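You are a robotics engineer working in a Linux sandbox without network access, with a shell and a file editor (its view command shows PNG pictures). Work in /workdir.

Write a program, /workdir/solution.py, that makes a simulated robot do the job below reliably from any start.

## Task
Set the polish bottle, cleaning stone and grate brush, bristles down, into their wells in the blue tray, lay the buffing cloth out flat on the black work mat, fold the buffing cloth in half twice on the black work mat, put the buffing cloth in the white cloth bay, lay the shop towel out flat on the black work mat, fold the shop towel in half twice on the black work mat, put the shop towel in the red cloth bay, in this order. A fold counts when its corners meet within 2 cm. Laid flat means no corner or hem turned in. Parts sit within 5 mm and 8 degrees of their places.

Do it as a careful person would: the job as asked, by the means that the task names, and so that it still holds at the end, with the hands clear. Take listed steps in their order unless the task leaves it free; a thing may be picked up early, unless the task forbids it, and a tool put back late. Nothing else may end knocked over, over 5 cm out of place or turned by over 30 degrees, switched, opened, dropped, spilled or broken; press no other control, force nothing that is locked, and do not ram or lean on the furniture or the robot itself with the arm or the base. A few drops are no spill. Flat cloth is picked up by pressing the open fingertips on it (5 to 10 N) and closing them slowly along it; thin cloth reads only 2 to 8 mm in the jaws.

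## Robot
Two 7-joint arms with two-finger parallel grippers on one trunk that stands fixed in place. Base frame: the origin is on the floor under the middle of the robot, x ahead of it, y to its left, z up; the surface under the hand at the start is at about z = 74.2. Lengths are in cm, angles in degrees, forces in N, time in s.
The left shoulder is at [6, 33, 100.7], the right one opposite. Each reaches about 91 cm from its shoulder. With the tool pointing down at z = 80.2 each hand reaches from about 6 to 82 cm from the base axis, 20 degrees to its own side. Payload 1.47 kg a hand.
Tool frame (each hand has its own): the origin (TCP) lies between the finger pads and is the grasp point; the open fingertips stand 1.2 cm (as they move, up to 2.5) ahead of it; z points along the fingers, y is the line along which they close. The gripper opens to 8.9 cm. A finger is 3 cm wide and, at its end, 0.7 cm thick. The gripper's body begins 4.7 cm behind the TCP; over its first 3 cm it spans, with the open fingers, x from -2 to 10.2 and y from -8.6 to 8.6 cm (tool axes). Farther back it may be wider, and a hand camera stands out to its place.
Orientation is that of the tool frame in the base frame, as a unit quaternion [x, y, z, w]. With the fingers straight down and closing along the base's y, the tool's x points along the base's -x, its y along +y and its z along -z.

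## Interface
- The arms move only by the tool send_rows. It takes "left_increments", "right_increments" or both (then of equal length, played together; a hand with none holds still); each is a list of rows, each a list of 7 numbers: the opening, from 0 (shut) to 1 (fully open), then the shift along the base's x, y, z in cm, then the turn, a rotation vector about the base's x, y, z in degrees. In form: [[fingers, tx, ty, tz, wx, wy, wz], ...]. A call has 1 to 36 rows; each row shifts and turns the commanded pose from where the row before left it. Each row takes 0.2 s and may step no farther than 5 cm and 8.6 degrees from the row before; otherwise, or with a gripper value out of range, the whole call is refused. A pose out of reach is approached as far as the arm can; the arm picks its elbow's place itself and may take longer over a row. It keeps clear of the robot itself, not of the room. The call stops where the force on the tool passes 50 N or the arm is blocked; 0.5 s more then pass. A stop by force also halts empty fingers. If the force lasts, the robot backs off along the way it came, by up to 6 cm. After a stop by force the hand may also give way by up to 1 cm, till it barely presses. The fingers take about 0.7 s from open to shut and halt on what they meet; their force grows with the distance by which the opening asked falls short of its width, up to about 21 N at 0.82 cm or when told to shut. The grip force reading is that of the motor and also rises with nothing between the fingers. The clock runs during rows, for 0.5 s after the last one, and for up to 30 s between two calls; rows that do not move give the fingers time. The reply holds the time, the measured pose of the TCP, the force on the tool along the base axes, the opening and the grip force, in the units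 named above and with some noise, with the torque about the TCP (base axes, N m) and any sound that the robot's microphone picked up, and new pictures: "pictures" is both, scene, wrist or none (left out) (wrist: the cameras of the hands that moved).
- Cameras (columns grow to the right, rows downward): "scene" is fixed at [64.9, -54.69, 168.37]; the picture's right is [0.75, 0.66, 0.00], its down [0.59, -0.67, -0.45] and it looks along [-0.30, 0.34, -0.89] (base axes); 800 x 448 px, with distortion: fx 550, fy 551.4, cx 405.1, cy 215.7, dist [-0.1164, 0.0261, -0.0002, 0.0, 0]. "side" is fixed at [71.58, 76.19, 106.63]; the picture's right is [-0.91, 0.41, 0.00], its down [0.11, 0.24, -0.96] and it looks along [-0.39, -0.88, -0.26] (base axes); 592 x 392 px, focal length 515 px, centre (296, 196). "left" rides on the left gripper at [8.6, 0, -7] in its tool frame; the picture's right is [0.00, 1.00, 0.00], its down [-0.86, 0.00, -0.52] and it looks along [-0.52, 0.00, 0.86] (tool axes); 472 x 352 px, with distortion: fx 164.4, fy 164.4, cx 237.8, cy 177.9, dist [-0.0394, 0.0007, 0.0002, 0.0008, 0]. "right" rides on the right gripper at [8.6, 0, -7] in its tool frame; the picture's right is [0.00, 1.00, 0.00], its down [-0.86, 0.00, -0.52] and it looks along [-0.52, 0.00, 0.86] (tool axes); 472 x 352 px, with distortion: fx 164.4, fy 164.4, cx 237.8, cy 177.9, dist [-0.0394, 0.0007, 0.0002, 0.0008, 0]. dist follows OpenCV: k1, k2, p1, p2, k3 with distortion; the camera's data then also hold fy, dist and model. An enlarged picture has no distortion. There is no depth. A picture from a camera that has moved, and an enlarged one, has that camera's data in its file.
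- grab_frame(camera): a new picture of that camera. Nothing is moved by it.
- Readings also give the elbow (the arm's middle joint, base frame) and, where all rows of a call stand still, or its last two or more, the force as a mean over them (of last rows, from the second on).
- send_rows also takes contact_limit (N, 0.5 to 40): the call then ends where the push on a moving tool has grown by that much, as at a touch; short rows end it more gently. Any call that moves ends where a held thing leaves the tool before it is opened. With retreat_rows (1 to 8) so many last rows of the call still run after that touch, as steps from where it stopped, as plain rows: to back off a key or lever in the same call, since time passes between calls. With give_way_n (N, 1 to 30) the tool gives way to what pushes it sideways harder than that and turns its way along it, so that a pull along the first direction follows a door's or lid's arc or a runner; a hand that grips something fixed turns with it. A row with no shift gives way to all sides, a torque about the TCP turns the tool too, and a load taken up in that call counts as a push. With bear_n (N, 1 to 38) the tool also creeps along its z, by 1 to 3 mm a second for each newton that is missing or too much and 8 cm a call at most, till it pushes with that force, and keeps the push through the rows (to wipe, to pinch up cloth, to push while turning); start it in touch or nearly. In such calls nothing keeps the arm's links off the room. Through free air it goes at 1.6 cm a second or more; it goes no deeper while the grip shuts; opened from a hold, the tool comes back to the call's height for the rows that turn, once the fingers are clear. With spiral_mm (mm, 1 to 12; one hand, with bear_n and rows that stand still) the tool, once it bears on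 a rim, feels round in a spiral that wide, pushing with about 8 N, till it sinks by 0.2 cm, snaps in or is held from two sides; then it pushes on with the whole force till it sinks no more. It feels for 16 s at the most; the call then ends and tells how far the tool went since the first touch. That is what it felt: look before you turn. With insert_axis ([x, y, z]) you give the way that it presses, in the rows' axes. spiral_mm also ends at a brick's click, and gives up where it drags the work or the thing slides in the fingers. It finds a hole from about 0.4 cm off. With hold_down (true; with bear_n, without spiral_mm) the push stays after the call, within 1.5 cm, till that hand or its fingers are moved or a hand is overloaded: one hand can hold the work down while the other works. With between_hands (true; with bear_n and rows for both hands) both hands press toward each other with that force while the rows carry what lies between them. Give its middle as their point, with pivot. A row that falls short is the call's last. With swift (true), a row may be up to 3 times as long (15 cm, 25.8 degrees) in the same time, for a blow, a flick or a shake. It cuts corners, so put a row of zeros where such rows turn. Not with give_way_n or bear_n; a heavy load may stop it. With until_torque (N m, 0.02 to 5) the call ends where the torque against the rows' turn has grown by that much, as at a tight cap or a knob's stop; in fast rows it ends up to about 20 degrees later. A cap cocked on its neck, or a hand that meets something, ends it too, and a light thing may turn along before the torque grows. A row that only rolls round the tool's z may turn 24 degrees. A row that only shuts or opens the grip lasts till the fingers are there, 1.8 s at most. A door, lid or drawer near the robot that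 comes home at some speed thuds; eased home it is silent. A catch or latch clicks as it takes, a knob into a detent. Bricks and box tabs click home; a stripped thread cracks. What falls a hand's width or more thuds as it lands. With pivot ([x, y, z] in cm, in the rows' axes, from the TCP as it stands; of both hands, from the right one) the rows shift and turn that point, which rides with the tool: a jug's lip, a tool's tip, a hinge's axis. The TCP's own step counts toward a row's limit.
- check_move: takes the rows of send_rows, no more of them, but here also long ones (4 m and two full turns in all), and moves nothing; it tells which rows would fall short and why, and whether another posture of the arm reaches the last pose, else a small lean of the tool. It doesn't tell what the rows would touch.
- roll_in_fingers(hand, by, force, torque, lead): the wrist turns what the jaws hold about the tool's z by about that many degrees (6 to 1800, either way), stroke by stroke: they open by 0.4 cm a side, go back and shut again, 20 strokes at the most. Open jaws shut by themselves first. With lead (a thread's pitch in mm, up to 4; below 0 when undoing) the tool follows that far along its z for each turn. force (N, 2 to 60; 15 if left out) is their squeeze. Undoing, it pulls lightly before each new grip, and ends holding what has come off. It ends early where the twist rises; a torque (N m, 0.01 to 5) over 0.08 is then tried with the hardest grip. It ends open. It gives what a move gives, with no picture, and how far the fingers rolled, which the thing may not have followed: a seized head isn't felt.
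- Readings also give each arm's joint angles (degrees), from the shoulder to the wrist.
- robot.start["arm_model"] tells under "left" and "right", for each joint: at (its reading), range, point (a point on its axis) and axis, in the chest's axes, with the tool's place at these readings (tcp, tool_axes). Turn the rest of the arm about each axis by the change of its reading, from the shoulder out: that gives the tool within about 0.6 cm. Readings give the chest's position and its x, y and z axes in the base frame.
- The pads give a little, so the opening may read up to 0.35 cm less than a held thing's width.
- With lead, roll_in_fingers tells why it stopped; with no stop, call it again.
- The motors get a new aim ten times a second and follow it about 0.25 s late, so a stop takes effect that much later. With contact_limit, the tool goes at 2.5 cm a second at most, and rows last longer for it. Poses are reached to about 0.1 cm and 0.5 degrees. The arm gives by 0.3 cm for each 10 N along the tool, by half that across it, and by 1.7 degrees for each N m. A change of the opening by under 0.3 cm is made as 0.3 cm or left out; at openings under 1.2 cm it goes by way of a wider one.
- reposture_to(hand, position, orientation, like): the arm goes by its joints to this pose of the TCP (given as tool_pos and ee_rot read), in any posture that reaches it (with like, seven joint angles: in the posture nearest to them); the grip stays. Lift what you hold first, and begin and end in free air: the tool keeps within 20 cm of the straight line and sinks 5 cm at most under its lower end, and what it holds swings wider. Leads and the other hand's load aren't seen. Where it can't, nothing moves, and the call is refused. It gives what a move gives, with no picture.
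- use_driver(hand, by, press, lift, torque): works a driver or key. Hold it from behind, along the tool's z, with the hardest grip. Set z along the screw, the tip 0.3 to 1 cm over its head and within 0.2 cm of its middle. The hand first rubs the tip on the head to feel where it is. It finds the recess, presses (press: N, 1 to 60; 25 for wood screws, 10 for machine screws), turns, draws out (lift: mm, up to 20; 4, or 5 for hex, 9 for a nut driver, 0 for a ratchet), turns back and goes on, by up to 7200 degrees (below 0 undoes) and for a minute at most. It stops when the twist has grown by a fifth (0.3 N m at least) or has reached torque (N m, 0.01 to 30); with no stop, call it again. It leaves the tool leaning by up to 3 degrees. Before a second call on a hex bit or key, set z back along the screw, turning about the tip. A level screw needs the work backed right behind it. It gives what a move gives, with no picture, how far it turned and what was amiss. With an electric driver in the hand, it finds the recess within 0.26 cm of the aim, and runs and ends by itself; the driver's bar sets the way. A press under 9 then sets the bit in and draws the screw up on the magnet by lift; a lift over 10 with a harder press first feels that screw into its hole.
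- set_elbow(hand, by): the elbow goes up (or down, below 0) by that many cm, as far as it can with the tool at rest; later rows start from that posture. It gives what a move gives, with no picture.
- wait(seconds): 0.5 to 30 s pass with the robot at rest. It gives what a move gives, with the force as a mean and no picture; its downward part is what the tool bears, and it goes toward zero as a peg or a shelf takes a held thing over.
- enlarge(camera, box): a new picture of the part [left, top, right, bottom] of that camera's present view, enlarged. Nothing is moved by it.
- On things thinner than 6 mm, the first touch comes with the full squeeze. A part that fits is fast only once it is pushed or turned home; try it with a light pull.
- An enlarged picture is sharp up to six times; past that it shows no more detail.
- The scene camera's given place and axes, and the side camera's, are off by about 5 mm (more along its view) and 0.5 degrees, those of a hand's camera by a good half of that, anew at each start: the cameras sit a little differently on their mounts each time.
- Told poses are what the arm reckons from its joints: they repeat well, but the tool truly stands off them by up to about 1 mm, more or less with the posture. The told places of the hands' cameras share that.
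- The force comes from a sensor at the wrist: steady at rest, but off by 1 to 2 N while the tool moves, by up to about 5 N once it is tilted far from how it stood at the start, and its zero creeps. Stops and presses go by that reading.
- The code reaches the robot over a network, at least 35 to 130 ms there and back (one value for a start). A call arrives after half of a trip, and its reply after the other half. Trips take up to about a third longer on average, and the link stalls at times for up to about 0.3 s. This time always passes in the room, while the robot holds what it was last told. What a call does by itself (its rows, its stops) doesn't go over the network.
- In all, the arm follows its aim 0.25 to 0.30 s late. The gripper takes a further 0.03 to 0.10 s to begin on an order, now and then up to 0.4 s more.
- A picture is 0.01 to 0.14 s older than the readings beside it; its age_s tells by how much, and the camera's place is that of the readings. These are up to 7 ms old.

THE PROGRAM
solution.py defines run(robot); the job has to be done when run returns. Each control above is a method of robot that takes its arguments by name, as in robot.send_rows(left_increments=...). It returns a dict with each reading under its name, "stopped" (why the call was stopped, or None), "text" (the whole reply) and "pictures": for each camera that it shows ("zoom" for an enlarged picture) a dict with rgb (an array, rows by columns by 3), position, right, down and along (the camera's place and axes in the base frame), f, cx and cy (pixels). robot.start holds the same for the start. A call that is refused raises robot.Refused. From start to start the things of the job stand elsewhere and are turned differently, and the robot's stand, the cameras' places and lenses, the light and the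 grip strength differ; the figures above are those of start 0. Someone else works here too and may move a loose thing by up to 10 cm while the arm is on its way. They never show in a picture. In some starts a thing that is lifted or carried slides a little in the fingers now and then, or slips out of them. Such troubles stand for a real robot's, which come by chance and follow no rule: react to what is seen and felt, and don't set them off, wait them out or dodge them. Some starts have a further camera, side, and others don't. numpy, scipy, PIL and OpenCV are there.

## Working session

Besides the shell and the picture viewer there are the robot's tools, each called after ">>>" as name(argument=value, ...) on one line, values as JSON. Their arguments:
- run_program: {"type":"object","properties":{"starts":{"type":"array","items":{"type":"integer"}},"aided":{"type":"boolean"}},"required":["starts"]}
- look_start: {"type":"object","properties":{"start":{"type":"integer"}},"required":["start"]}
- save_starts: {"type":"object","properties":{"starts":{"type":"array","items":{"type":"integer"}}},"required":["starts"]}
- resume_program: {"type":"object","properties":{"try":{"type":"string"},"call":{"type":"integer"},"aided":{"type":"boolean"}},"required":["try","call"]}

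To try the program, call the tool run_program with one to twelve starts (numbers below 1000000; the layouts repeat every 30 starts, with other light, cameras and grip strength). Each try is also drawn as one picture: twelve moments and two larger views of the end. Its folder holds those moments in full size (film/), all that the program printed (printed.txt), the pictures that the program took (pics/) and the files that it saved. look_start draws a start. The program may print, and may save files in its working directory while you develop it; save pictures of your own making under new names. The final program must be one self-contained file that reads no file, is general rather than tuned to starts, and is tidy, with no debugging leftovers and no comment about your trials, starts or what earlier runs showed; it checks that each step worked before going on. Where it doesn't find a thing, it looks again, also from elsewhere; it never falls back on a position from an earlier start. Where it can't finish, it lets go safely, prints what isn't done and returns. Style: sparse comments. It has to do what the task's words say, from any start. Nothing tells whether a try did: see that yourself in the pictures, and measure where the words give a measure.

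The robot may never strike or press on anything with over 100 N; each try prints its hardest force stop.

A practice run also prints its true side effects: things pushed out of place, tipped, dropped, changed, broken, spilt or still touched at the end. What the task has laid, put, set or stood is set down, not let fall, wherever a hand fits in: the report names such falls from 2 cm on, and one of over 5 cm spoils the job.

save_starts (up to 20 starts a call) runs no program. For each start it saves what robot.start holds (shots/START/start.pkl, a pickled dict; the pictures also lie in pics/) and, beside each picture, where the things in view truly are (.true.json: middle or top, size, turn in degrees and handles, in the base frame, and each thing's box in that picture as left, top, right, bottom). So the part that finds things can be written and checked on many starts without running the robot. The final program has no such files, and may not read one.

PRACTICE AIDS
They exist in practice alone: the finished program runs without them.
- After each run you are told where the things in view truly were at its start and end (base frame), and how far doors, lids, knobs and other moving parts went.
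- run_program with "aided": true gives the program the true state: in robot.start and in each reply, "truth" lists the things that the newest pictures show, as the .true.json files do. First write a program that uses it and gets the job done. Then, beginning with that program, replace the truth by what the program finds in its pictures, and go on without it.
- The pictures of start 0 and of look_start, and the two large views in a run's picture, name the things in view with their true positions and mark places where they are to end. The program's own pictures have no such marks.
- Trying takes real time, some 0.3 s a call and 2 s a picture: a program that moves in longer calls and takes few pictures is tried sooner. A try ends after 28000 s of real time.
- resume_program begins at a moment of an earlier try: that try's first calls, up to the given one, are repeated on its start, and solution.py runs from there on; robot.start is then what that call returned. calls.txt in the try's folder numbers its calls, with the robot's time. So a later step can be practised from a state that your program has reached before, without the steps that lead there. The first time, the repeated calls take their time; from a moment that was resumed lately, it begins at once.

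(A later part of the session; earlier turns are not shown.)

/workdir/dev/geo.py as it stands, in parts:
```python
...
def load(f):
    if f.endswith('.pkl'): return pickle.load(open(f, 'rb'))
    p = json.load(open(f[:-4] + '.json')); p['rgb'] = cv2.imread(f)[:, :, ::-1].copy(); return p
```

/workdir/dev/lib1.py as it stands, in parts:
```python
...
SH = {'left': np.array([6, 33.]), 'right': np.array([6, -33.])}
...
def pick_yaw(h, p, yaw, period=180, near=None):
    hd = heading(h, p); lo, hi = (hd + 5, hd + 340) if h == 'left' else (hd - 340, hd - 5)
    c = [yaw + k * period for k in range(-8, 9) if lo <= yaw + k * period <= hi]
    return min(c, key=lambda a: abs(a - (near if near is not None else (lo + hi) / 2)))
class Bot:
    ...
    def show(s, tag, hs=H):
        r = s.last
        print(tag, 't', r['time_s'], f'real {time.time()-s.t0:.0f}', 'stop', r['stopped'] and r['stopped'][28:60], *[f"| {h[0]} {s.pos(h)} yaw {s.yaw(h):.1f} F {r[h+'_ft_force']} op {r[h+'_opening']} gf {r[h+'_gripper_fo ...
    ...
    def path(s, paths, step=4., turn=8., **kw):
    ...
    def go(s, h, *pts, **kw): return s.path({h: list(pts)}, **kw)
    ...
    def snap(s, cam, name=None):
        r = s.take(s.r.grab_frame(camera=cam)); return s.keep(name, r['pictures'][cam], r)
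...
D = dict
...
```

```bash
cd /workdir; for f in e22 e25 e24 e27 e28; do echo "#### $f"; cat dev/$f.py; done; cat dev/geo.py dev/ov.py dev/last.sh dev/show.sh dev/mt.py
```

```text
#### e22
def run(robot):
    b = Bot(robot); N = 'buffing cloth'; b.snap('right'); b.cloth(N)
    c = np.array(b.truth[N]['own_corners'])[:, :2]; yl = (c[0, 1] + c[3, 1]) / 2; yr = (c[1, 1] + c[2, 1]) / 2
    b.path({'left': [D(p=[53, -16, 85], yaw=180, lean=(0, 0))], 'right': [D(p=[35, -18, 85], yaw=0, lean=(0, 0))]}); b.show('turned')
    plough2(b, {'right': ([36.3, yr + 3.3], (0, -1), (-1, 0), 0, 0)}, w=4.6, drop=.165)
    b.go('right', D(d=[-.6, 0, .5], lean=(14, 0), n=3)); b.zoom('right', ZB); b.zoom('left', ZB); b.cloth(N)
    plough2(b, {'left': ([47.7, yr + 3.3], (0, -1), (1, 0), 0, 180)}, w=4.6, drop=.165, high=80)
    b.zoom('right', ZB); b.zoom('left', ZB); b.cloth(N)
    if min(b.last[h + '_opening'] for h in H) < .1: return
    S = {'left': 0, 'right': 12}
    b.path({h: [D(p=[b.pos(h)[0], yr + 4.3, 80], lean=(S[h], 0))] for h in H}, step=2); b.zoom('right', ZB); b.zoom('left', ZB); b.cloth(N)
    X = {h: b.pos(h)[0] for h in H}; ym = (yl + yr) / 2
    b.path({h: [D(p=[X[h], y, z], lean=(S[h], -l)) for y, z, l in ((yr + 7, 83.5, 0), (ym - 2, 86.5, 0), (ym + 4, 85, 10), (yl - 5, 80, 25))] for h in H}, step=2); b.show('over'); b.zoom('right', ZB); b.zoom('left', ZB); b.cloth(N)
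    b.path({h: [D(p=[X[h], yl - 1.8, 77.5], lean=(S[h], -30))] for h in H}, step=1); b.show('down'); b.zoom('right', ZB); b.zoom('left', ZB); b.cloth(N)
    b.path({h: [D(g=2 / 8.9, d=[0, .5, .3], n=2), D(n=2)] for h in H}); b.zoom('right', ZB); b.zoom('left', ZB); b.cloth(N)
    b.path({h: [D(d=[0, 2, 1.5], n=3), D(d=[0, 0, 3]), D(d=[0, -6, 2], lean=(S[h], 0))] for h in H}); b.zoom('right', ZB); b.zoom('left', ZB); b.cloth(N)
#### e25
def run(robot):
    b = Bot(robot); N = 'buffing cloth'; yl, yr = 3.95, -23.75
    S = {'left': -8, 'right': 15}; X = {'left': 47.9, 'right': 35.55}; ym = (yl + yr) / 2; tl = 12
    b.path({h: [D(p=[X[h], y, z], lean=(S[h], -l)) for y, z, l in ((yr + 7, 83.5, 0), (ym - 2, 86.5, 0), (ym + 4, 85, 5), (yl - 6, 80.5, tl))] for h in H}, step=2); b.show('over'); b.cloth(N)
    b.path({h: [D(p=[X[h], yl - 3.1 + 2.5 * np.sin(np.radians(tl)), 78.3], lean=(S[h], -tl))] for h in H}, step=1); b.show('down'); b.zoom('right', ZB); b.zoom('left', ZB); b.cloth(N)
    b.path({h: [D(g=2.4 / 8.9, d=[0, .8, 0], n=2), D(n=1)] for h in H}); b.zoom('right', ZB); b.zoom('left', ZB); b.cloth(N)
    b.path({h: [D(d=[0, 3, .3], n=3), D(d=[0, 0, 3]), D(d=[0, -6, 2], lean=(S[h], 0))] for h in H}); b.zoom('right', ZB); b.zoom('left', ZB); b.cloth(N)
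    h = 'right'
    b.path({'left': [D(p=[42, 30, 95], lean=(0, 0))], 'right': [D(p=[38, -4, 88], lean=(0, 0))]})
    b.go(h, D(p=[41.8, 2, 84], yaw=0)); b.snap(h); b.cloth(N)
    plough2(b, {h: ([41.8, yl - 3.7], (0, 1), (1, 0), 0, 0)}, w=5.2, drop=.25, most=4.5)
    b.zoom(h, ZB); b.cloth(N)
    if b.last[h + '_opening'] < .1: return
    b.go(h, D(d=[0, -2, 5]), D(d=[0, -4, 9]), step=2); b.zoom(h, ZB); b.cloth(N)
    bx, by = 36.6, -45.3
    b.go(h, D(z=102), D(p=[bx + 4, by + 10, 102], yaw=-140), D(p=[bx, by + 6.5, 99], yaw=-180), D(p=[bx, by + 6.2, 89], lean=(0, 15)), D(n=3)); b.zoom(h, ZB); b.cloth(N)
    b.go(h, D(p=[bx, by + 4, 86], lean=(0, 20)), D(p=[bx, by + 0, 81.5]), step=1.5); b.zoom(h, ZB); b.cloth(N)
    b.go(h, D(p=[bx, by - 4.6, 78.3]), step=1.5); b.zoom(h, ZB); b.cloth(N)
    b.go(h, D(g=2.4 / 8.9, d=[0, -.8, .3], n=2), D(d=[0, -1, 2], n=3), D(d=[0, 0, 3]), D(p=[bx, by - 2, 88], lean=(0, 0), g=1)); b.snap(h); b.cloth(N)
#### e24
def run(robot):
    b = Bot(robot); N = 'buffing cloth'; h = 'right'; yc = -9.7; xg = 41.0; m = 3.6
    press_drag(b, {h: ([36.2, 1.6], (0, .8), 0)}, force=3, z=74.6)
    b.go(h, D(p=[38, -2, 84])); b.zoom(h, ZB); b.cloth(N)
    b.go(h, D(p=[xg, -9, 84], yaw=0)); b.snap(h); b.cloth(N)
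    plough2(b, {h: ([xg, yc + m], (0, -1), (1, 0), 0, 0)}, w=m + 1.2, drop=.25, most=4.5)
    b.zoom(h, ZB); b.cloth(N)
    if b.last[h + '_opening'] < .1: return
    b.go(h, D(d=[0, 1.5, 4.5]), D(d=[0, 3.5, 4]), D(d=[0, 4, 2.5]), D(d=[0, 1, 4]), step=2); b.zoom(h, ZB); b.cloth(N)
    bx, by = 36.6, -45.3; by += xg - 42
    b.go(h, D(z=102), D(p=[bx + 4, by + 10, 102], yaw=-180), D(p=[bx - 8, by, 99], yaw=-270), D(p=[bx - 12, by, 92], lean=(-30, 0)), D(n=3)); b.zoom(h, ZB); b.cloth(N)
    for x, z in ((-9.5, 88.5), (-3.5, 86), (1, 82.5), (5.2, 77.8)):
        b.go(h, D(p=[bx + x, by, z], lean=(-30, 0)), step=1.5); b.zoom(h, ZB); b.cloth(N)
    b.go(h, D(g=2.4 / 8.9, d=[.8, 0, .3], n=2), D(d=[1, 0, 2], n=3), D(d=[0, 0, 3]), D(p=[bx, by - 2, 88], lean=(0, 0), g=1)); b.snap(h); b.cloth(N)
#### e27
def run(robot):
    b = Bot(robot); N = 'shop towel'; mx, my = 45.6, -11.1; Y = (270, -90)
    both(b, [(48, 92)], 13, 22, Y); b.snap('left'); b.cloth(N)
    c = np.array(b.truth[N]['own_corners'])[:, :2]; u = (c[0] - c[1]) / np.linalg.norm(c[0] - c[1]); o = -np.array([u[1], -u[0]]); a = np.degrees(np.arctan2(-u[0], u[1]))
    plough2(b, {'left': (c[0] - 1.7 * u - 4.0 * o, o, (1, 0), 0, 270 + a)}, z=74.0, w=5.6, drop=.11, most=2.5); b.zoom('left', ZB)
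    plough2(b, {'right': (c[1] + 1.7 * u - 3.3 * o, o, (1, 0), 0, -90 + a)}, z=74.0, w=4.6, drop=.11, most=2.5); b.zoom('right', ZB); b.cloth(N)
    if min(b.last[h + '_opening'] for h in H) < .1: return
    half = np.linalg.norm(b.pos('left') - b.pos('right')) / 2; cy = (b.pos('left') + b.pos('right'))[1] / 2
    both(b, [(53, 80)], half, cy, Y); half = taut(b, 3); b.zoom('left', ZB); b.zoom('right', ZB)
    def fly(pts, cy, **k): return b.path({h: [D(p=[x, cy + s * half, z], lean=(l, 0), yaw=y) for x, z, l in pts] for (h, s), y in zip(SS, Y)}, **k)
    fly([(54, 90, 10), (54, 104, 20)], cy - 3); b.snap('scene'); b.cloth(N)
    fly([(mx + 17, 104, 25)], my); b.rows(left_increments=[[0] * 7] * 4); b.snap('scene'); b.cloth(N)
    fly([(mx + 12, 101.5, 20), (mx - 6, 84, 8), (mx - 11.5, 79.3, 0)], my, step=2); b.show('laid'); b.zoom('left', ZB); b.cloth(N)
    b.path({h: [D(g=4 / 8.9, d=[-2, 0, 0]), D(d=[-1, 0, 1], n=2)] for h in H}); b.zoom('left', ZB); b.zoom('right', ZB)
    both(b, [(mx - 10, 92), (mx - 2, 94)], 13, my, Y); b.snap('right'); b.snap('left'); b.cloth(N)
#### e28
def run(robot):
    b = Bot(robot); N = 'shop towel'; mx, my = 45.6, -11.1; Y = (270, -90)
    for k in range(3):
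        b.snap('left'); b.cloth(N)
        c = np.array(b.truth[N]['own_corners'])[:, :2]
        dl, dr = ((3.5, -.8), (0.5, -1.2)) if k == 0 else ((3, 0), (3, 0))
        press_drag(b, {'left': (c[3] + [-1.6, -2], dl, 270), 'right': (c[2] + [-1.6, 2], dr, -90)})
        both(b, [(mx - 8, 86)], 13, my - 4, Y); b.zoom('left', [50, 30, 400, 290]); b.zoom('right', [50, 30, 400, 290])
    b.snap('left'); b.cloth(N)
import numpy as np, cv2, pickle, json
np.set_printoptions(precision=2, suppress=True, linewidth=200)
def proj(p, X):
    X = np.asarray(X, float); d = X - np.asarray(p['position'])
    z = d @ np.asarray(p['along']); x = d @ np.asarray(p['right']) / z; y = d @ np.asarray(p['down']) / z
    if p.get('dist') is not None:
        k1, k2, p1, p2, k3 = p['dist']; r2 = x * x + y * y; k = 1 + r2 * (k1 + r2 * (k2 + r2 * k3))
        x, y = x * k + 2 * p1 * x * y + p2 * (r2 + 2 * x * x), y * k + p1 * (r2 + 2 * y * y) + 2 * p2 * x * y
    return np.stack([p['cx'] + p['f'] * x, p['cy'] + p.get('fy', p['f']) * y], -1)
def ortho(p, x0, x1, y0, y1, z, res=10):
    xs = np.arange(x0, x1, 1 / res); ys = np.arange(y0, y1, 1 / res)
    X, Y = np.meshgrid(xs, ys, indexing='ij')
    uv = proj(p, np.stack([X, Y, np.full_like(X, z)], -1)).astype(np.float32)
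    return cv2.remap(p['rgb'], uv[..., 0] - .5, uv[..., 1] - .5, cv2.INTER_CUBIC)
def load(f):
    if f.endswith('.pkl'): return pickle.load(open(f, 'rb'))
    p = json.load(open(f[:-4] + '.json')); p['rgb'] = cv2.imread(f)[:, :, ::-1].copy(); return p
import sys; sys.path.insert(0, '/workdir/dev')
from geo import *
# usage: ov.py x0 x1 y0 y1 z res files...  -> view/m.png ; far is up, left is left
x0, x1, y0, y1, z, res = map(float, sys.argv[1:7]); ims = []
for f in sys.argv[7:]:
    p = load(f); im = ortho(p, x0, x1, y0, y1, z, res)[::-1, ::-1, ::-1].copy()
    px = lambda x, y: (int((y1 - y) * res), int((x1 - x) * res))
    for x in range(int(np.ceil(x0 / 5) * 5), int(x1), 5):
        for y in range(int(np.ceil(y0 / 5) * 5), int(y1), 5): cv2.circle(im, px(x, y), 1, (255, 255, 255), -1)
        cv2.putText(im, str(x), (0, px(x, 0)[1]), 0, .4, (255, 255, 0))
    for y in range(int(np.ceil(y0 / 5) * 5), int(y1), 5): cv2.putText(im, str(y), (px(0, y)[0], 12), 0, .4, (255, 255, 0))
    for t in p.get('truth') or []:
        for c in t.get('own_corners', []): cv2.circle(im, px(c[0], c[1]), 3, (0, 0, 255), 1)
    ims.append(im)
cv2.imwrite('/workdir/view/m.png', np.hstack(ims))
cd /workdir; d=$(ls -d runs/* | tail -1); python3 dev/mt.py view/m.png ${2:-4} ${3:-360} $(ls $d/pics/*.png | tail -$1); tail -1 $d/calls.txt
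d=$(ls -d runs/* | tail -1); echo $d; cut -c1-${1:-330} $d/printed.txt | sed 's/the force on the tool changed by as much as was asked; the commanded pose now lies on the row.s line, as far along as the tool got/TOUCH/'; tail -1 $d/calls.txt
import sys, cv2, numpy as np
# usage: mt.py out cols width files...
out, cols, w = sys.argv[1], int(sys.argv[2]), int(sys.argv[3])
ims = []
for f in sys.argv[4:]:
    im = cv2.imread(f); h = int(im.shape[0] * w / im.shape[1])
    im = cv2.resize(im, (w, h), interpolation=cv2.INTER_CUBIC if w > im.shape[1] else cv2.INTER_AREA)
    cv2.putText(im, f.split('/')[-1][:-4], (4, 14), 0, .5, (0, 255, 255), 1); ims.append(im)
rows = []
for i in range(0, len(ims), cols):
    r = ims[i:i + cols]; H = max(x.shape[0] for x in r)
    r = [np.vstack([x, np.zeros((H - x.shape[0], w, 3), np.uint8)]) for x in r]
    r += [np.zeros((H, w, 3), np.uint8)] * (cols - len(r)); rows.append(np.hstack(r))
cv2.imwrite(out, np.vstack(rows))
```

```bash
cd /workdir; cat shots/8/pics/000_scene.true.json | head -c 5000; echo; ls runs | tail -50; ls runs/047_start8 runs/047_start8/pics; python3 - <<'E'
import pickle
s=pickle.load(open('shots/8/start.pkl','rb'))
print(s.keys()); print(s['text'][:1500]); print({k:(v.keys()) for k,v in s['pictures'].items()}); print(s['arm_model'])
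E
```

```text
{"time_s": 0.0, "things": [{"name": "polish bottle", "centre": [54.2, -4.1, 80.1], "size": [3.8, 3.8, 11.9], "yaw": 105.0, "tilt": 0, "foot_top_z": [74.2, 86.1], "box": [341, 191, 362, 244]}, {"name": "cleaning stone", "centre": [52.4, -17.3, 76.3], "size": [3.1, 7.1, 4.2], "yaw": -41.0, "tilt": 0, "foot_top_z": [74.2, 78.4], "box": [354, 184, 377, 212]}, {"name": "grate brush", "centre": [35.8, -12.0, 76.1], "size": [2.9, 14.1, 3.8], "yaw": 14.0, "tilt": 0, "foot_top_z": [74.2, 78.0], "box": [417, 188, 448, 233]}, {"name": "buffing cloth", "centre": [37.0, 22.6, 74.6], "corners": [[46.5, 35.3, 74.1], [26.5, 36.2, 74.1], [28.3, 9.6, 74.1], [46.9, 9.1, 74.1]], "top_z": 76.9, "own_corners": [[26.5, 36.2, 74.1], [28.3, 9.6, 74.1], [46.9, 9.1, 74.1], [46.5, 35.3, 74.1]], "lies_open": 0.62, "box": [386, 268, 520, 399]}, {"name": "black work mat", "top": [45.6, -11.1, 74.2], "size": [33.6, 36.0], "yaw": -90.0}, {"name": "white cloth bay", "top": [36.6, -45.3, 74.3], "size": [18.0, 17.6], "yaw": -90.0}, {"name": "shop towel", "centre": [62.3, 23.3, 74.9], "corners": [[72.6, 36.9, 74.1], [53.8, 36.0, 75.1], [50.6, 10.3, 74.2], [72.7, 11.2, 74.1]], "top_z": 77.6, "own_corners": [[54.3, 36.2, 74.1], [50.6, 10.3, 74.2], [72.7, 11.2, 74.1], [72.6, 36.9, 74.1]], "lies_open": 0.61, "box": [218, 272, 368, 411]}, {"name": "red cloth bay", "top": [54.6, -45.3, 74.3], "size": [18.0, 17.6], "yaw": -90.0}, {"name": "care kit tray", "centre": [45.6, -42.1, 75.5], "size": [25.2, 36.4, 3.0], "yaw": -90.0, "tilt": 0, "foot_top_z": [74.0, 77.0], "box": [323, 130, 457, 182]}]}
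003_start0
004_start8
005_start0
006_start0
007_start8
008_start8
009_start8
010_start8
011_start8
012_start8
013_start8
014_start8
015_start8
016_start8
017_start8
018_start8
019_start8
020_start8
021_start8
022_start8
023_start8
024_start8
025_start8
026_start8
027_start8
028_start8
029_start8
030_start8
031_start8
032_start8
033_start8
034_start8
035_start8
036_start8
037_start8
038_start8
039_start8
040_start8
041_start8
042_start8
043_start8
044_start8
045_start8
046_start8
047_start8
runs/047_start8:
calls.txt
film
film.png
pics
printed.txt
solution.py

runs/047_start8/pics:
208_left.json
208_left.png
209_left.json
209_left.png
214_zoom.json
214_zoom.png
215_zoom.json
215_zoom.png
216_left.json
216_left.png
222_zoom.json
222_zoom.png
223_zoom.json
223_zoom.png
224_left.json
224_left.png
230_zoom.json
230_zoom.png
231_zoom.json
231_zoom.png
232_left.json
232_left.png
dict_keys(['stopped', 'text', 'time_s', 'left_tool_pos', 'left_ee_rot', 'left_ft_force', 'left_wrist_torque', 'left_opening', 'left_gripper_force', 'left_joint angles', 'left_elbow', 'right_tool_pos', 'right_ee_rot', 'right_ft_force', 'right_wrist_torque', 'right_opening', 'right_gripper_force', 'right_joint angles', 'right_elbow', 'chest position', 'chest axes', 'pictures', 'arm_model'])
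time_s: 0.0
left_tool_pos: [43.82, 14.96, 101.48]
left_ee_rot: [0.0, 1.0, 0.0, 0.0]
left_ft_force: [0.0, 0.0, 0.0]
left_wrist_torque: [0.0, 0.0, 0.0]
left_opening: 8.89
left_gripper_force: 0.1
left_joint angles: [39.9, -11.6, -13.2, 121.0, -2.8, 70.3, -152.1]
left_elbow: [6.08, 34.51, 130.41]
right_tool_pos: [39.27, -24.46, 105.19]
right_ee_rot: [0.0, 1.0, 0.0, 0.0]
right_ft_force: [0.0, 0.0, 0.0]
right_wrist_torque: [0.0, 0.0, 0.0]
right_opening: 8.89
right_gripper_force: 0.1
right_joint angles: [74.8, -40.9, -43.4, 126.6, -26.9, 86.0, -138.7]
right_elbow: [5.2, -49.71, 125.32]
chest position: [0.0, 0.0, 100.68]
chest axes: [[1.0, 0.0, 0.0], [0.0, 1.0, 0.0], [0.0, 0.0, 1.0]]
{'scene': dict_keys(['position', 'right', 'down', 'along', 'f', 'cx', 'cy', 'fy', 'dist', 'model', 'age_s', 'rgb']), 'right': dict_keys(['position', 'right', 'down', 'along', 'f', 'cx', 'cy', 'fy', 'dist', 'model', 'age_s', 'rgb']), 'left': dict_keys(['position', 'right', 'down', 'along', 'f', 'cx', 'cy', 'fy', 'dist', 'model', 'age_s', 'rgb']), 'side': dict_keys(['position', 'right', 'down', 'along', 'f', 'cx', 'cy', 'age_s', 'rgb'])}
{'left': {'at': [39.87, -11.56, -13.19, 121.01, -2.79, 70.29, -152.1], 'range': [[-175.0, 175.0], [-116.0, 118.0], [-175.0, 175.0], [-3.0, 181.0], [-175.0, 175.0], [-95.0, 178.0], [-175.0, 175.0]], 'point': [[6.0, 33.0, 0.0], [6.0, 33.0, 0.0], [1.49, 36.76, 28.71], [6.11, 34.47, 29.73], [37.09, 18.51, 25.46], [37.09, 18.51, 25.46], [43.8, 14.96, 15.75]], 'axis': [[0.0, 0.0, -1.0], [0.641, 0.7675, 0.0], [0.1538, -0.1284, -0.9797], [0.4525, 0.8906, -0.0457], [-0.8321, 0.4401, 0.3376], [0.4676, 0.8839, 0.0001], [0.0003, -0.0002, 1.0]], 'slides': [False, False, False, False, False, False, False], 'tcp': [43.8, 14.96, 0.77], 'tool_axes': [[-1.0, -0.0004, 0.0003], [-0.0004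, 1.0, 0.0002], [-0.0003, 0.0002, -1.0]]}, 'right': {'at': [74.82, -40.9, -43.41, 126.64, -26.86, 86.02, -138.69], 'range': [[-175.0, 175.0], [-116.0, 118.0], [-175.0, 175.0], [-3.0, 181.0], [-175.0, 175.0], [-95.0, 178.0], [-175.0, 175.0]], 'point': [[6.0, -33.0, 0.0], [6.0, -33.0, 0.0], [0.98, -51.51, 22.15], [5.21, -49.68, 24.64], [33.56, -29.45, 29.16], [33.56, -29.45, 29.16], [39.28, -24.45, 19.46]], 'axis': [[0.0, 0.0, 1.0], [-0.9651, 0.2618, 0.0], [-0.1714, -0.6319, 0.7559], [-0.5651, 0.6915, 0.4499], [0.7498, 0.658, -0.0695], [-0.6596, 0.7516, -0.0009], [0.0005, -0.0007, -1.0]], 'slides': [False, False, False, False, False, False, False], 'tcp': [39.29, -24.46, 4.48], 'tool_axes': [[-1.0, 0.0006, -0.0005], [0.0006, 1.0, -0.0007], [0.0005, -0.0007, -1.0]]}}
```

```bash
cd /workdir; python3 dev/mt.py view/m.png 4 450 $(for i in 0 1 2 3 4 5 6 7 8 9 10 11 12 13 14 15; do echo shots/$i/pics/000_scene.png; done)
```

```text
(no output)
```

View /workdir/view/m.png

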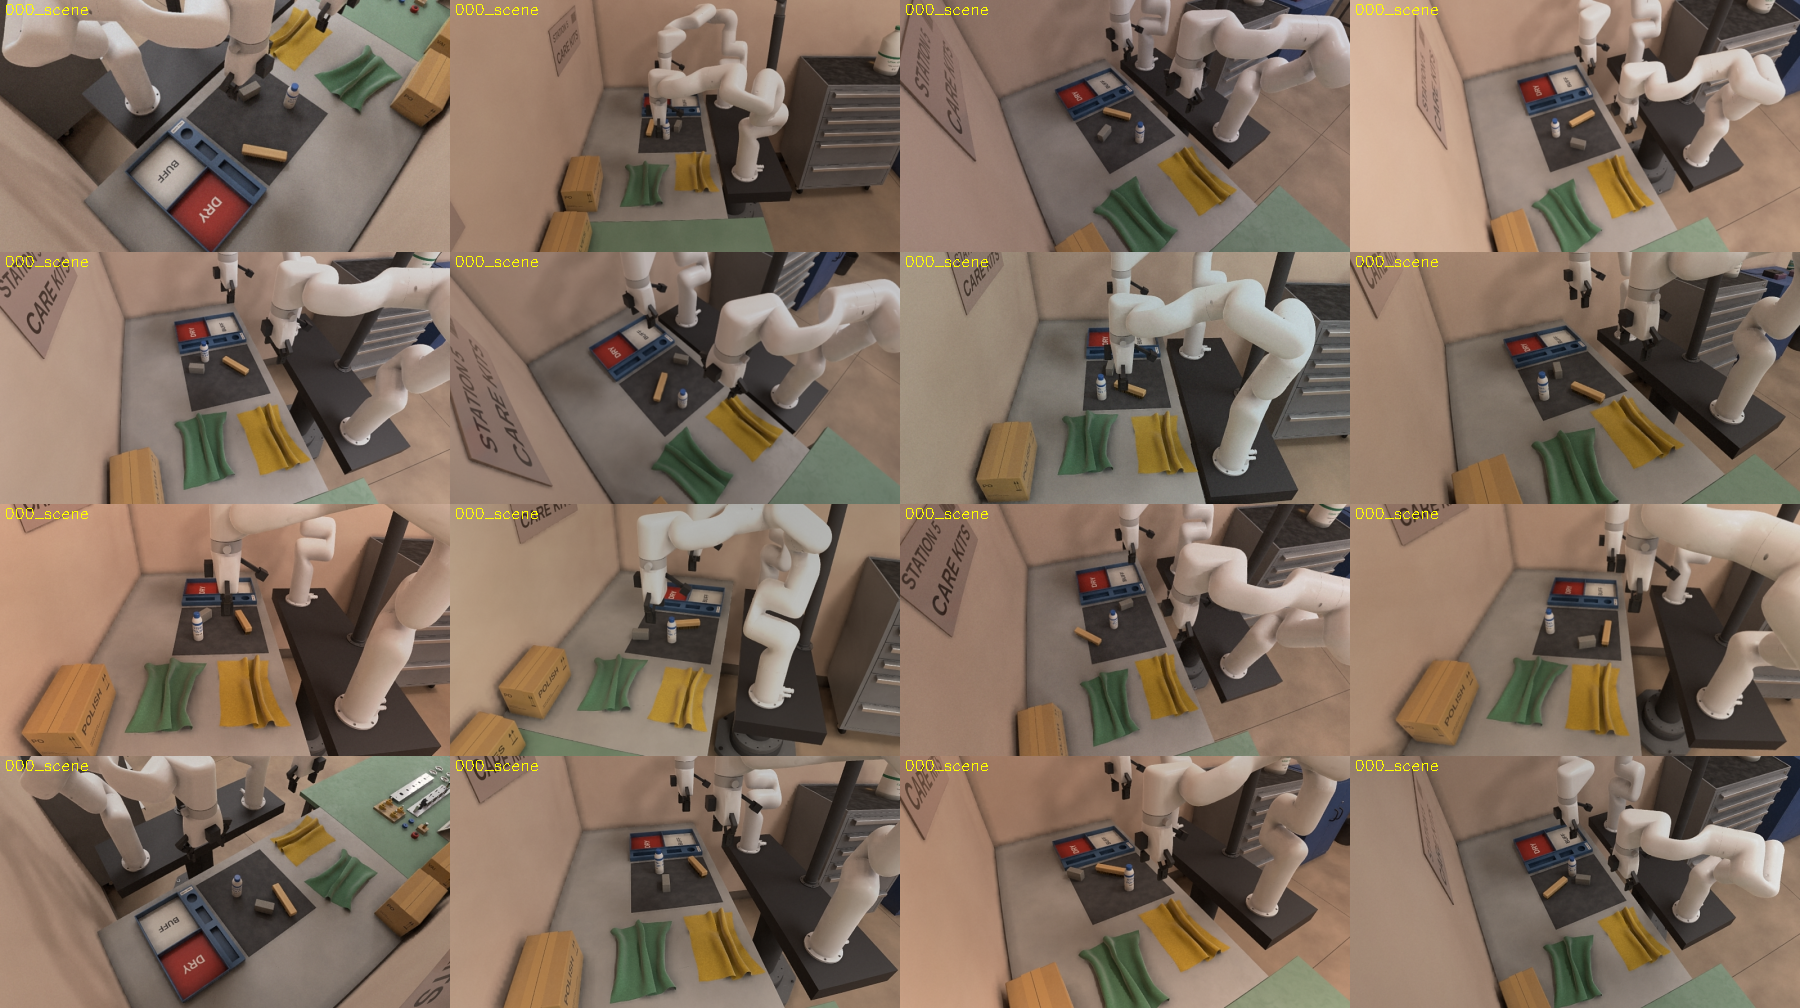

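```bash
cd /workdir; python3 dev/mt.py view/m.png 4 472 $(for i in 0 6 9 14 17 23; do echo shots/$i/pics/000_left.png shots/$i/pics/000_right.png; done); python3 - <<'E'
import json,numpy as np,pickle
np.set_printoptions(precision=1,suppress=True,linewidth=220)
for i in range(30):
    T={}
    for c in ('scene','left','right','side'):
        try:
            for t in json.load(open(f'shots/{i}/pics/000_{c}.true.json'))['things']: T[t['name']]=t
        except Exception as e: pass
    s=pickle.load(open(f'shots/{i}/start.pkl','rb'))
    R=np.array([6,-33]);L=np.array([6,33])
    b=np.array(T['buffing cloth']['own_corners'])[:,:2];t=np.array(T['shop towel']['own_corners'])[:,:2]
    d=lambda p,s:round(float(np.linalg.norm(p-s)),1)
    print(i,T['black work mat']['top'][:2],T['black work mat']['yaw'],'parts R',[d(np.array(T[n]['centre'][:2]),R) for n in('polish bottle','cleaning stone','grate brush')],'buffFR',b[2],d(b[2],R),'towNR',t[1],d(t[1],R),'NL',t[0],'FL',d(t[3],L),'FR',d(t[2],L),np.array(s['left_tool_pos']),np.array(s['right_tool_pos']))
E
```

```text
0 [40.6, -11.1] -90.0 parts R [51.5, 37.8, 46.6] buffFR [39.4 12.4] 56.4 towNR [45.8 15.9] 63.0 NL [54.1 40.9] FL 66.4 FR 64.7 [ 44.2  13.6 103.9] [ 41.3 -21.  106.8]
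1 [40.6, -1.1] -90.0 parts R [52.1, 41.6, 54.8] buffFR [39.2 16.7] 59.8 towNR [42.3 25.4] 68.8 NL [45.8 51.4] FL 61.2 FR 58.8 [46.4 28.7 98. ] [ 43.8 -15.3 100.2]
2 [45.6, 3.9] -90.0 parts R [59.6, 60.6, 47.7] buffFR [44.5 28. ] 72.1 towNR [55.  27.3] 77.7 NL [55.4 53.5] FL 71.4 FR 70.9 [ 37.9  26.6 107. ] [ 38.1  -9.1 106.2]
3 [55.6, -1.1] -90.0 parts R [65.6, 64.7, 51.1] buffFR [56.9 19.1] 72.8 towNR [64.8 22.3] 80.7 NL [62.5 48.4] FL 76.8 FR 80.1 [ 42.3  19.  101.2] [ 43.  -17.  100.6]
4 [50.6, -11.1] -90.0 parts R [51.9, 58.8, 43.2] buffFR [50.7 11.8] 63.3 towNR [54.2  9.5] 64.3 NL [58.3 35.3] FL 70.7 FR 74.2 [ 38.    9.4 105.8] [ 44.5 -25.5 107.2]
5 [40.6, -6.1] -90.0 parts R [53.0, 29.8, 47.1] buffFR [40.1 15.3] 59.1 towNR [48.8 13.2] 63.0 NL [49.  39.3] FL 61.8 FR 66.7 [ 42.4  18.7 108. ] [ 42.5 -18.5 108.3]
6 [40.6, -11.1] -90.0 parts R [54.8, 43.3, 44.1] buffFR [39.4  9.9] 54.4 towNR [44.2  8.4] 56.3 NL [47.1 34.4] FL 59.5 FR 64.7 [ 43.   17.2 100.2] [ 41.9 -19.6 105.2]
7 [50.6, -11.1] -90.0 parts R [64.3, 50.1, 54.9] buffFR [51.9  9.1] 62.3 towNR [54.  16.5] 69.0 NL [61.5 41.7] FL 73.8 FR 72.2 [ 42.9  17.3 103. ] [ 42.5 -18.4 105.1]
8 [45.6, -11.1] -90.0 parts R [56.2, 49.0, 36.5] buffFR [46.9  9.1] 58.7 towNR [50.6 10.3] 62.2 NL [54.3 36.2] FL 66.7 FR 70.2 [ 43.8  15.  101.5] [ 39.3 -24.5 105.2]
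9 [45.6, 3.9] -90.0 parts R [57.9, 68.7, 48.2] buffFR [44.7 25.4] 70.1 towNR [52.5 23.3] 73.0 NL [51.3 49.6] FL 66.4 FR 68.2 [ 44.3  37.6 107.5] [ 39.   -2.8 106. ]
10 [50.6, -1.1] -90.0 parts R [57.4, 44.5, 71.2] buffFR [49.5 19. ] 67.8 towNR [53.2 21.6] 72.2 NL [55.5 47.7] FL 69.7 FR 69.9 [ 38.9  25.2 108.7] [ 43.  -17.2 105. ]
11 [55.6, -1.1] -90.0 parts R [71.2, 61.9, 51.4] buffFR [56.9 19.1] 72.8 towNR [58.3 20. ] 74.5 NL [63.9 45.5] FL 77.0 FR 75.8 [ 39.4  24.3 108.8] [ 43.7 -15.2 100.6]
12 [50.6, -1.1] -90.0 parts R [47.4, 59.7, 66.1] buffFR [49.4 22.7] 70.6 towNR [56.8 20.1] 73.5 NL [55.1 46.2] FL 69.1 FR 72.6 [ 38.2  26.1 108.8] [ 43.2 -16.7 107.6]
13 [50.6, -11.1] -90.0 parts R [51.5, 54.2, 35.9] buffFR [49.6 10.7] 61.7 towNR [54.  12.2] 65.9 NL [56.7 38.3] FL 69.3 FR 72.6 [ 37.9   9.9 106.2] [ 43.1 -25.  103.1]
14 [50.6, -6.1] -90.0 parts R [53.2, 61.6, 49.2] buffFR [51.9 14.1] 65.8 towNR [55.  20.2] 72.3 NL [59.7 45.9] FL 73.1 FR 72.3 [49.8 18.6 99.1] [ 41.8 -20.  107.7]
15 [45.6, -1.1] -90.0 parts R [44.2, 46.4, 57.2] buffFR [45.3 19.6] 65.7 towNR [49.9 25. ] 72.7 NL [59.2 49.6] FL 72.4 FR 66.8 [ 39.6  23.9 106.4] [ 45.2  -9.7 104.6]
16 [40.6, -1.1] -90.0 parts R [48.7, 34.6, 45.6] buffFR [40.4 19.8] 63.0 towNR [41.9 25.9] 69.0 NL [51.8 50.2] FL 65.0 FR 58.7 [ 40.5  22.4 105.2] [ 45.8  -7.2 100.4]
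17 [50.6, -11.1] -90.0 parts R [57.9, 67.7, 49.3] buffFR [50.5 12.2] 63.4 towNR [53.7  9.6] 64.0 NL [57.9 35.4] FL 70.2 FR 73.4 [ 38.    9.6 108.3] [ 39.7 -23.7 106.5]
18 [50.6, -1.1] -90.0 parts R [58.8, 59.5, 46.5] buffFR [51.9 19.1] 69.4 towNR [57.8 23.4] 76.6 NL [59.8 49.4] FL 74.4 FR 74.2 [ 46.5  22.3 103.7] [ 29.5 -50.6  98.4]
19 [40.6, -6.1] -90.0 parts R [32.9, 48.5, 47.2] buffFR [41.9 14.1] 59.2 towNR [43.6 16.5] 62.2 NL [48.4 42.2] FL 61.3 FR 62.0 [ 36.7  13.4 107.8] [ 41.7 -19.9 103. ]
20 [40.6, -11.1] -90.0 parts R [32.8, 52.5, 41.0] buffFR [39.  14.7] 58.0 towNR [40.7 15.8] 59.9 NL [52.4 39.4] FL 63.9 FR 60.6 [44.7 12.2 97.9] [ 40.7 -22.  106.7]
21 [50.6, -1.1] -90.0 parts R [60.2, 60.5, 50.3] buffFR [51.9 19.1] 69.4 towNR [57.6 22.3] 75.6 NL [60.7 48.2] FL 74.8 FR 74.2 [ 41.8  19.8 101.8] [ 43.  -17.4 101.5]
22 [50.6, -11.1] -90.0 parts R [53.5, 47.3, 61.1] buffFR [51.9  9.1] 62.3 towNR [56.3 14.5] 69.2 NL [62.6 39.7] FL 75.1 FR 75.3 [ 43.2  16.8 105.2] [ 43.1 -16.9 101.2]
23 [50.6, -1.1] -90.0 parts R [56.4, 68.2, 57.7] buffFR [50. 22.] 70.4 towNR [58.9 20.5] 75.2 NL [60.4 46.6] FL 74.3 FR 75.6 [ 39.1  24.8 107.7] [ 29.5 -50.6  98.1]
24 [45.6, -1.1] -90.0 parts R [49.2, 50.1, 65.7] buffFR [44.9 19.2] 65.1 towNR [46.5 23.1] 69.2 NL [53.2 48.5] FL 66.8 FR 63.7 [43.  31.8 99.9] [ 44.5 -12.8 101.1]
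25 [55.6, -1.1] -90.0 parts R [68.4, 47.5, 59.0] buffFR [56.9 19.1] 72.8 towNR [61.  22.6] 78.2 NL [63.5 48.8] FL 77.7 FR 77.6 [ 38.9  25.  105. ] [ 44.  -14.2 106.4]
26 [40.6, -1.1] -90.0 parts R [44.1, 45.7, 57.6] buffFR [39.6 24.6] 66.7 towNR [43.6 25.3] 69.4 NL [51.2 50.4] FL 65.0 FR 60.4 [ 41.5  20.6 104.3] [ 37.8 -10.1 107.1]
27 [40.6, -6.1] -90.0 parts R [44.0, 37.3, 48.4] buffFR [39.2 12.5] 56.3 towNR [43.7 17.8] 63.3 NL [46.1 43.9] FL 59.6 FR 61.1 [ 36.7  13.8 108. ] [ 43.6 -15.6 105.2]
28 [50.6, -11.1] -90.0 parts R [50.4, 62.2, 43.0] buffFR [49.3  8.9] 60.3 towNR [51.6 14.6] 65.9 NL [64.6 37.5] FL 75.8 FR 71.3 [ 43.7  15.2 104.6] [ 42.7 -17.8 104.4]
29 [40.6, -11.1] -90.0 parts R [34.3, 49.8, 34.7] buffFR [40.7 11.2] 56.2 towNR [46.  12.2] 60.4 NL [46.  38.4] FL 58.5 FR 64.0 [ 45.5   8.9 101.5] [ 38.4 -25.8 107.5]
```

View /workdir/view/m.png

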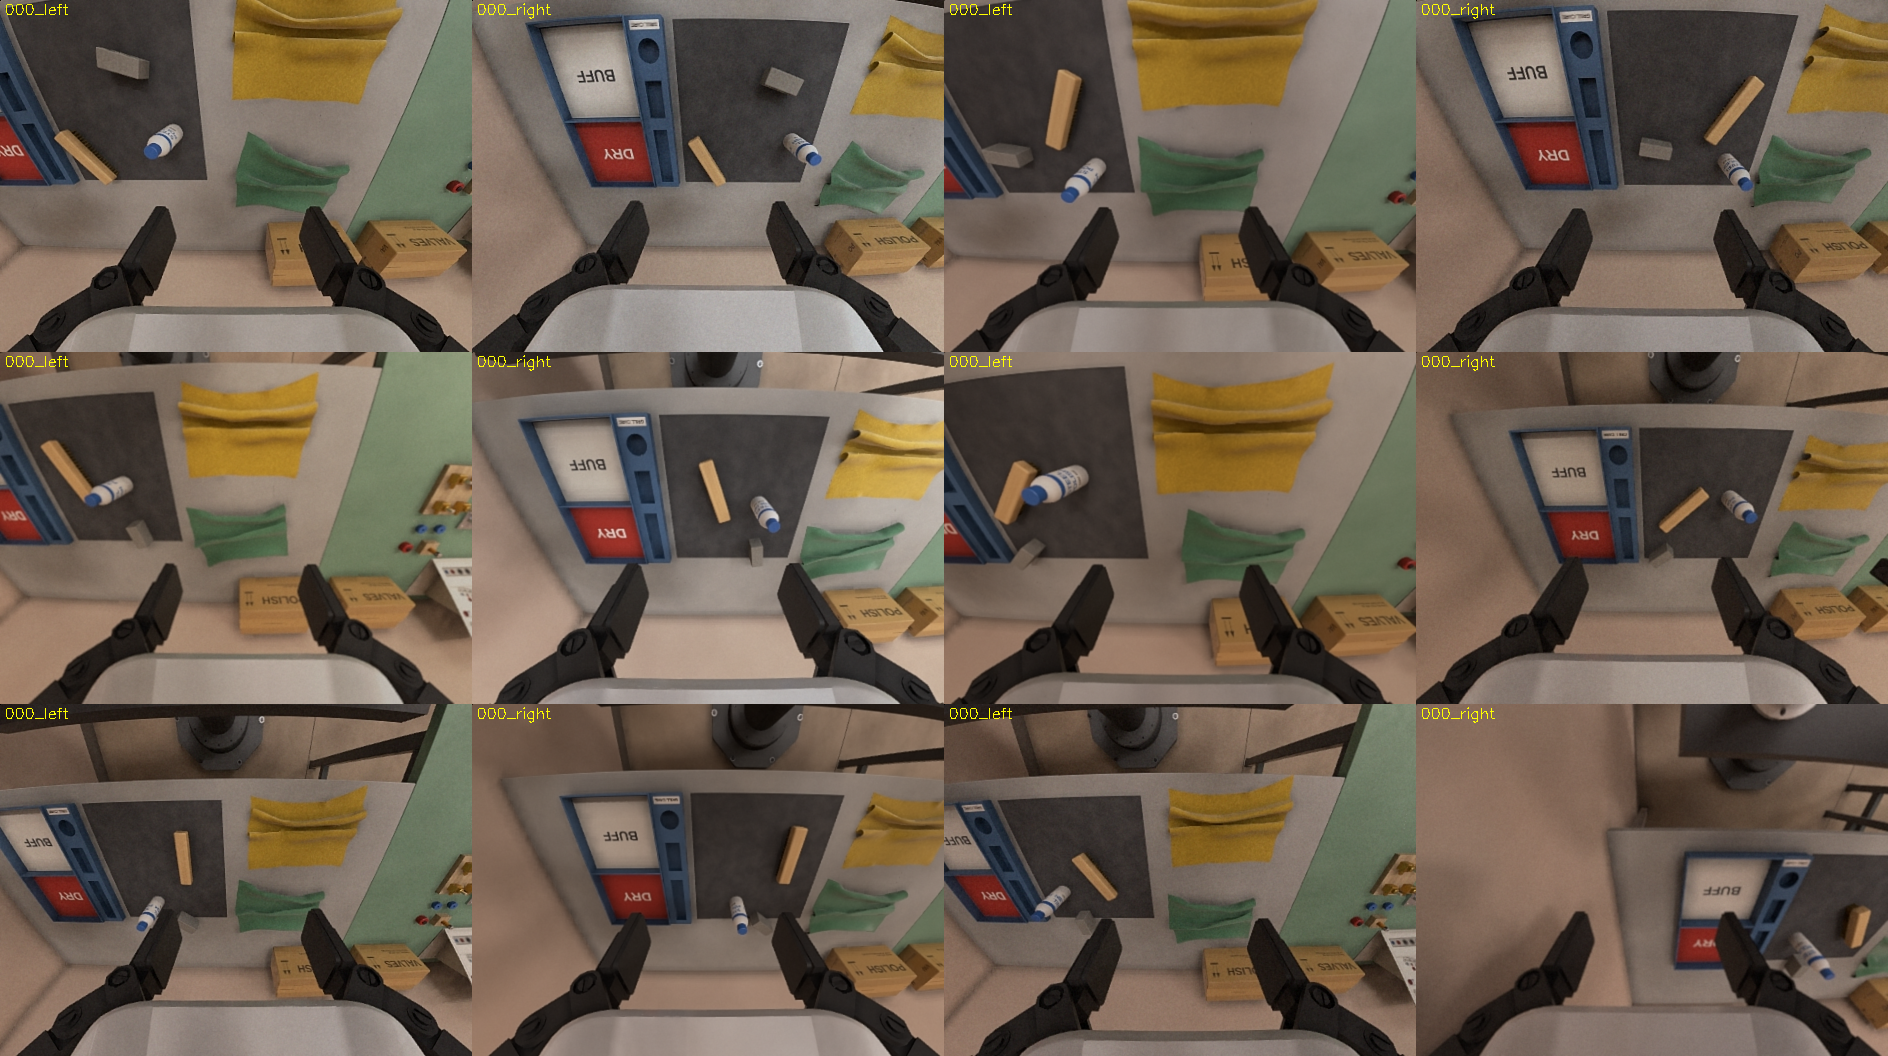

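```bash
cd /workdir; python3 - <<'E'
import pickle
for i in (0,2,9,18,23):
    s=pickle.load(open(f'shots/{i}/start.pkl','rb')); print(i,s['left_joint angles'],s['right_joint angles'],s['left_elbow'],s['right_elbow'],s['right_ee_rot'])
E
cat > dev/e29.py <<'E'
def olean(h, p):
    d = np.array(p[:2]) - SH[h]; n = np.linalg.norm(d); reach = np.sqrt(72.5 ** 2 - max(0, p[2] - 77) ** 2)
    return d / n * np.clip((n - reach + 1.5) / .4, 0, 30)
def run(robot):
    b = Bot(robot); T = b.truth; h = 'right'; b.snap('scene'); b.snap(h)
    tr = np.array(T['care kit tray']['centre'][:2]); m = tr + [0, 31]
    def brief(n): t = T[n]; return (t['centre'], t['yaw'], t['tilt'])
    b.path({'left': [D(p=[m[0] + 2, m[1] + 38, 104], yaw=180)], 'right': [D(z=102), D(p=[m[0] + 2, m[1] - 4, 102], yaw=-90)]}); b.snap('left', 'cl'); b.snap(h, 'sv0'); print(b.last['right_joint angles'])
    b.go(h, D(yaw=-180)); b.snap(h, 'sv1')
    for k, y in enumerate((-270, -180, -90)):
        b.go(h, D(p=[tr[0] - 1, tr[1] + 9.5, 92], yaw=y)); b.snap(h, f'tr{k}')
    for i, (name, off, zg, w, top) in enumerate((('polish bottle', (-12.95, 9.5), 81.5, 3.8, 86.1), ('cleaning stone', (-4.05, 9.55), 78.4, 3.1, 78.4), ('grate brush', (9.2, 9.55), 78.4, 2.9, 78))):
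      for attempt in range(4):
        b.snap(h, f'p{i}{attempt}a')
        t = T[name]; c = np.array(t['centre'][:2]); well = np.array(T['care kit tray']['centre'][:2]) + off
        if t['tilt'] > 20: print(name, 'TIPPED', t); b.go(h, D(z=94), D(p=[*c, 94])); b.snap(h, f'p{i}{attempt}t'); break
        y1 = pick_yaw(h, well, 0)
        y0 = pick_yaw(h, c, t['yaw'] + 90, near=y1) if i else y1
        g = (w + 2.4) / 8.9
        b.go(h, D(z=92), D(p=[*c, 92], yaw=y0, g=g, lean=olean(h, [*c, 92]))); b.snap(h, f'p{i}{attempt}b')
        if np.linalg.norm(np.array(T[name]['centre'][:2]) - c) > .3: print('MOVED', c, brief(name)); continue
        if i:
            b.go(h, D(z=top + 5, lean=(0, 0))); b.snap(h, f'p{i}{attempt}c')
            if np.linalg.norm(np.array(T[name]['centre'][:2]) - c) > .3: print('MOVED2', c, brief(name)); continue
        b.go(h, D(z=zg + 3, lean=(0, 0)), D(z=zg, n=3))
        b.go(h, D(g=0, n=3), D(n=2), pictures='wrist'); b.show('shut ' + name, [h]); print('    ', brief(name))
        r = b.go(h, D(z=zg + 5.5), pictures='wrist')
        if not r['stopped']:
            b.show('up', [h]); print('    ', brief(name))
            r = b.go(h, D(p=[*well, zg + 5.5], yaw=y1), D(z=zg + 2.5))
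        b.snap(h, f'p{i}{attempt}d'); b.show('over', [h]); print('    ', brief(name))
        if r['stopped']: print('SLIP', r['text'][-400:]); b.go(h, D(z=96, g=1)); b.snap(h); print('    ', brief(name)); continue
        b.go(h, D(p=[*well, zg - .5], yaw=y1, lean=(0, 0), n=6), contact_limit=4); b.show('down', [h])
        b.go(h, D(g=(w + 1) / 8.9, n=2), D(n=2), D(z=92))
        b.snap(h, f'p{i}{attempt}e'); print('  END', np.array(T[name]['centre'][:2]) - well, brief(name)); break
E
cat dev/lib1.py dev/e29.py > solution.py
```

```text
0 [46.1, -10.3, -17.6, 115.7, -3.2, 74.2, -150.4] [79.3, -33.1, -45.4, 119.7, -23.1, 85.3, -139.1] [6.88, 34.3, 130.4] [7.3, -46.39, 127.31] [0.0, 1.0, -0.001, 0.0]
2 [65.4, -41.0, -37.3, 126.6, -23.5, 88.2, -143.6] [46.2, -15.6, -8.2, 117.3, -2.2, 78.1, -141.3] [2.19, 49.0, 125.5] [4.61, -35.6, 130.3] [0.0, 1.0, 0.0, 0.0]
9 [-61.6, -26.9, 43.0, 116.9, 18.2, 83.7, 156.1] [38.5, -6.2, 3.7, 108.5, 0.4, 77.7, -137.9] [4.5, 22.61, 128.62] [7.39, -31.51, 130.4] [0.0, 1.0, 0.0, 0.0]
18 [72.9, -19.5, -50.4, 117.2, -15.4, 76.0, -152.0] [-48.5, -36.8, 9.6, 146.1, 6.1, 70.3, 137.2] [7.9, 40.51, 129.4] [-2.2, -22.4, 127.3] [0.0, 1.0, 0.0, 0.0]
23 [35.0, -28.1, -16.1, 124.3, -7.6, 82.9, -158.4] [-48.8, -36.7, 9.9, 146.5, 6.3, 69.9, 137.0] [-0.81, 39.61, 128.9] [-2.1, -22.41, 127.28] [0.0, 1.0, 0.0, 0.0]
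```

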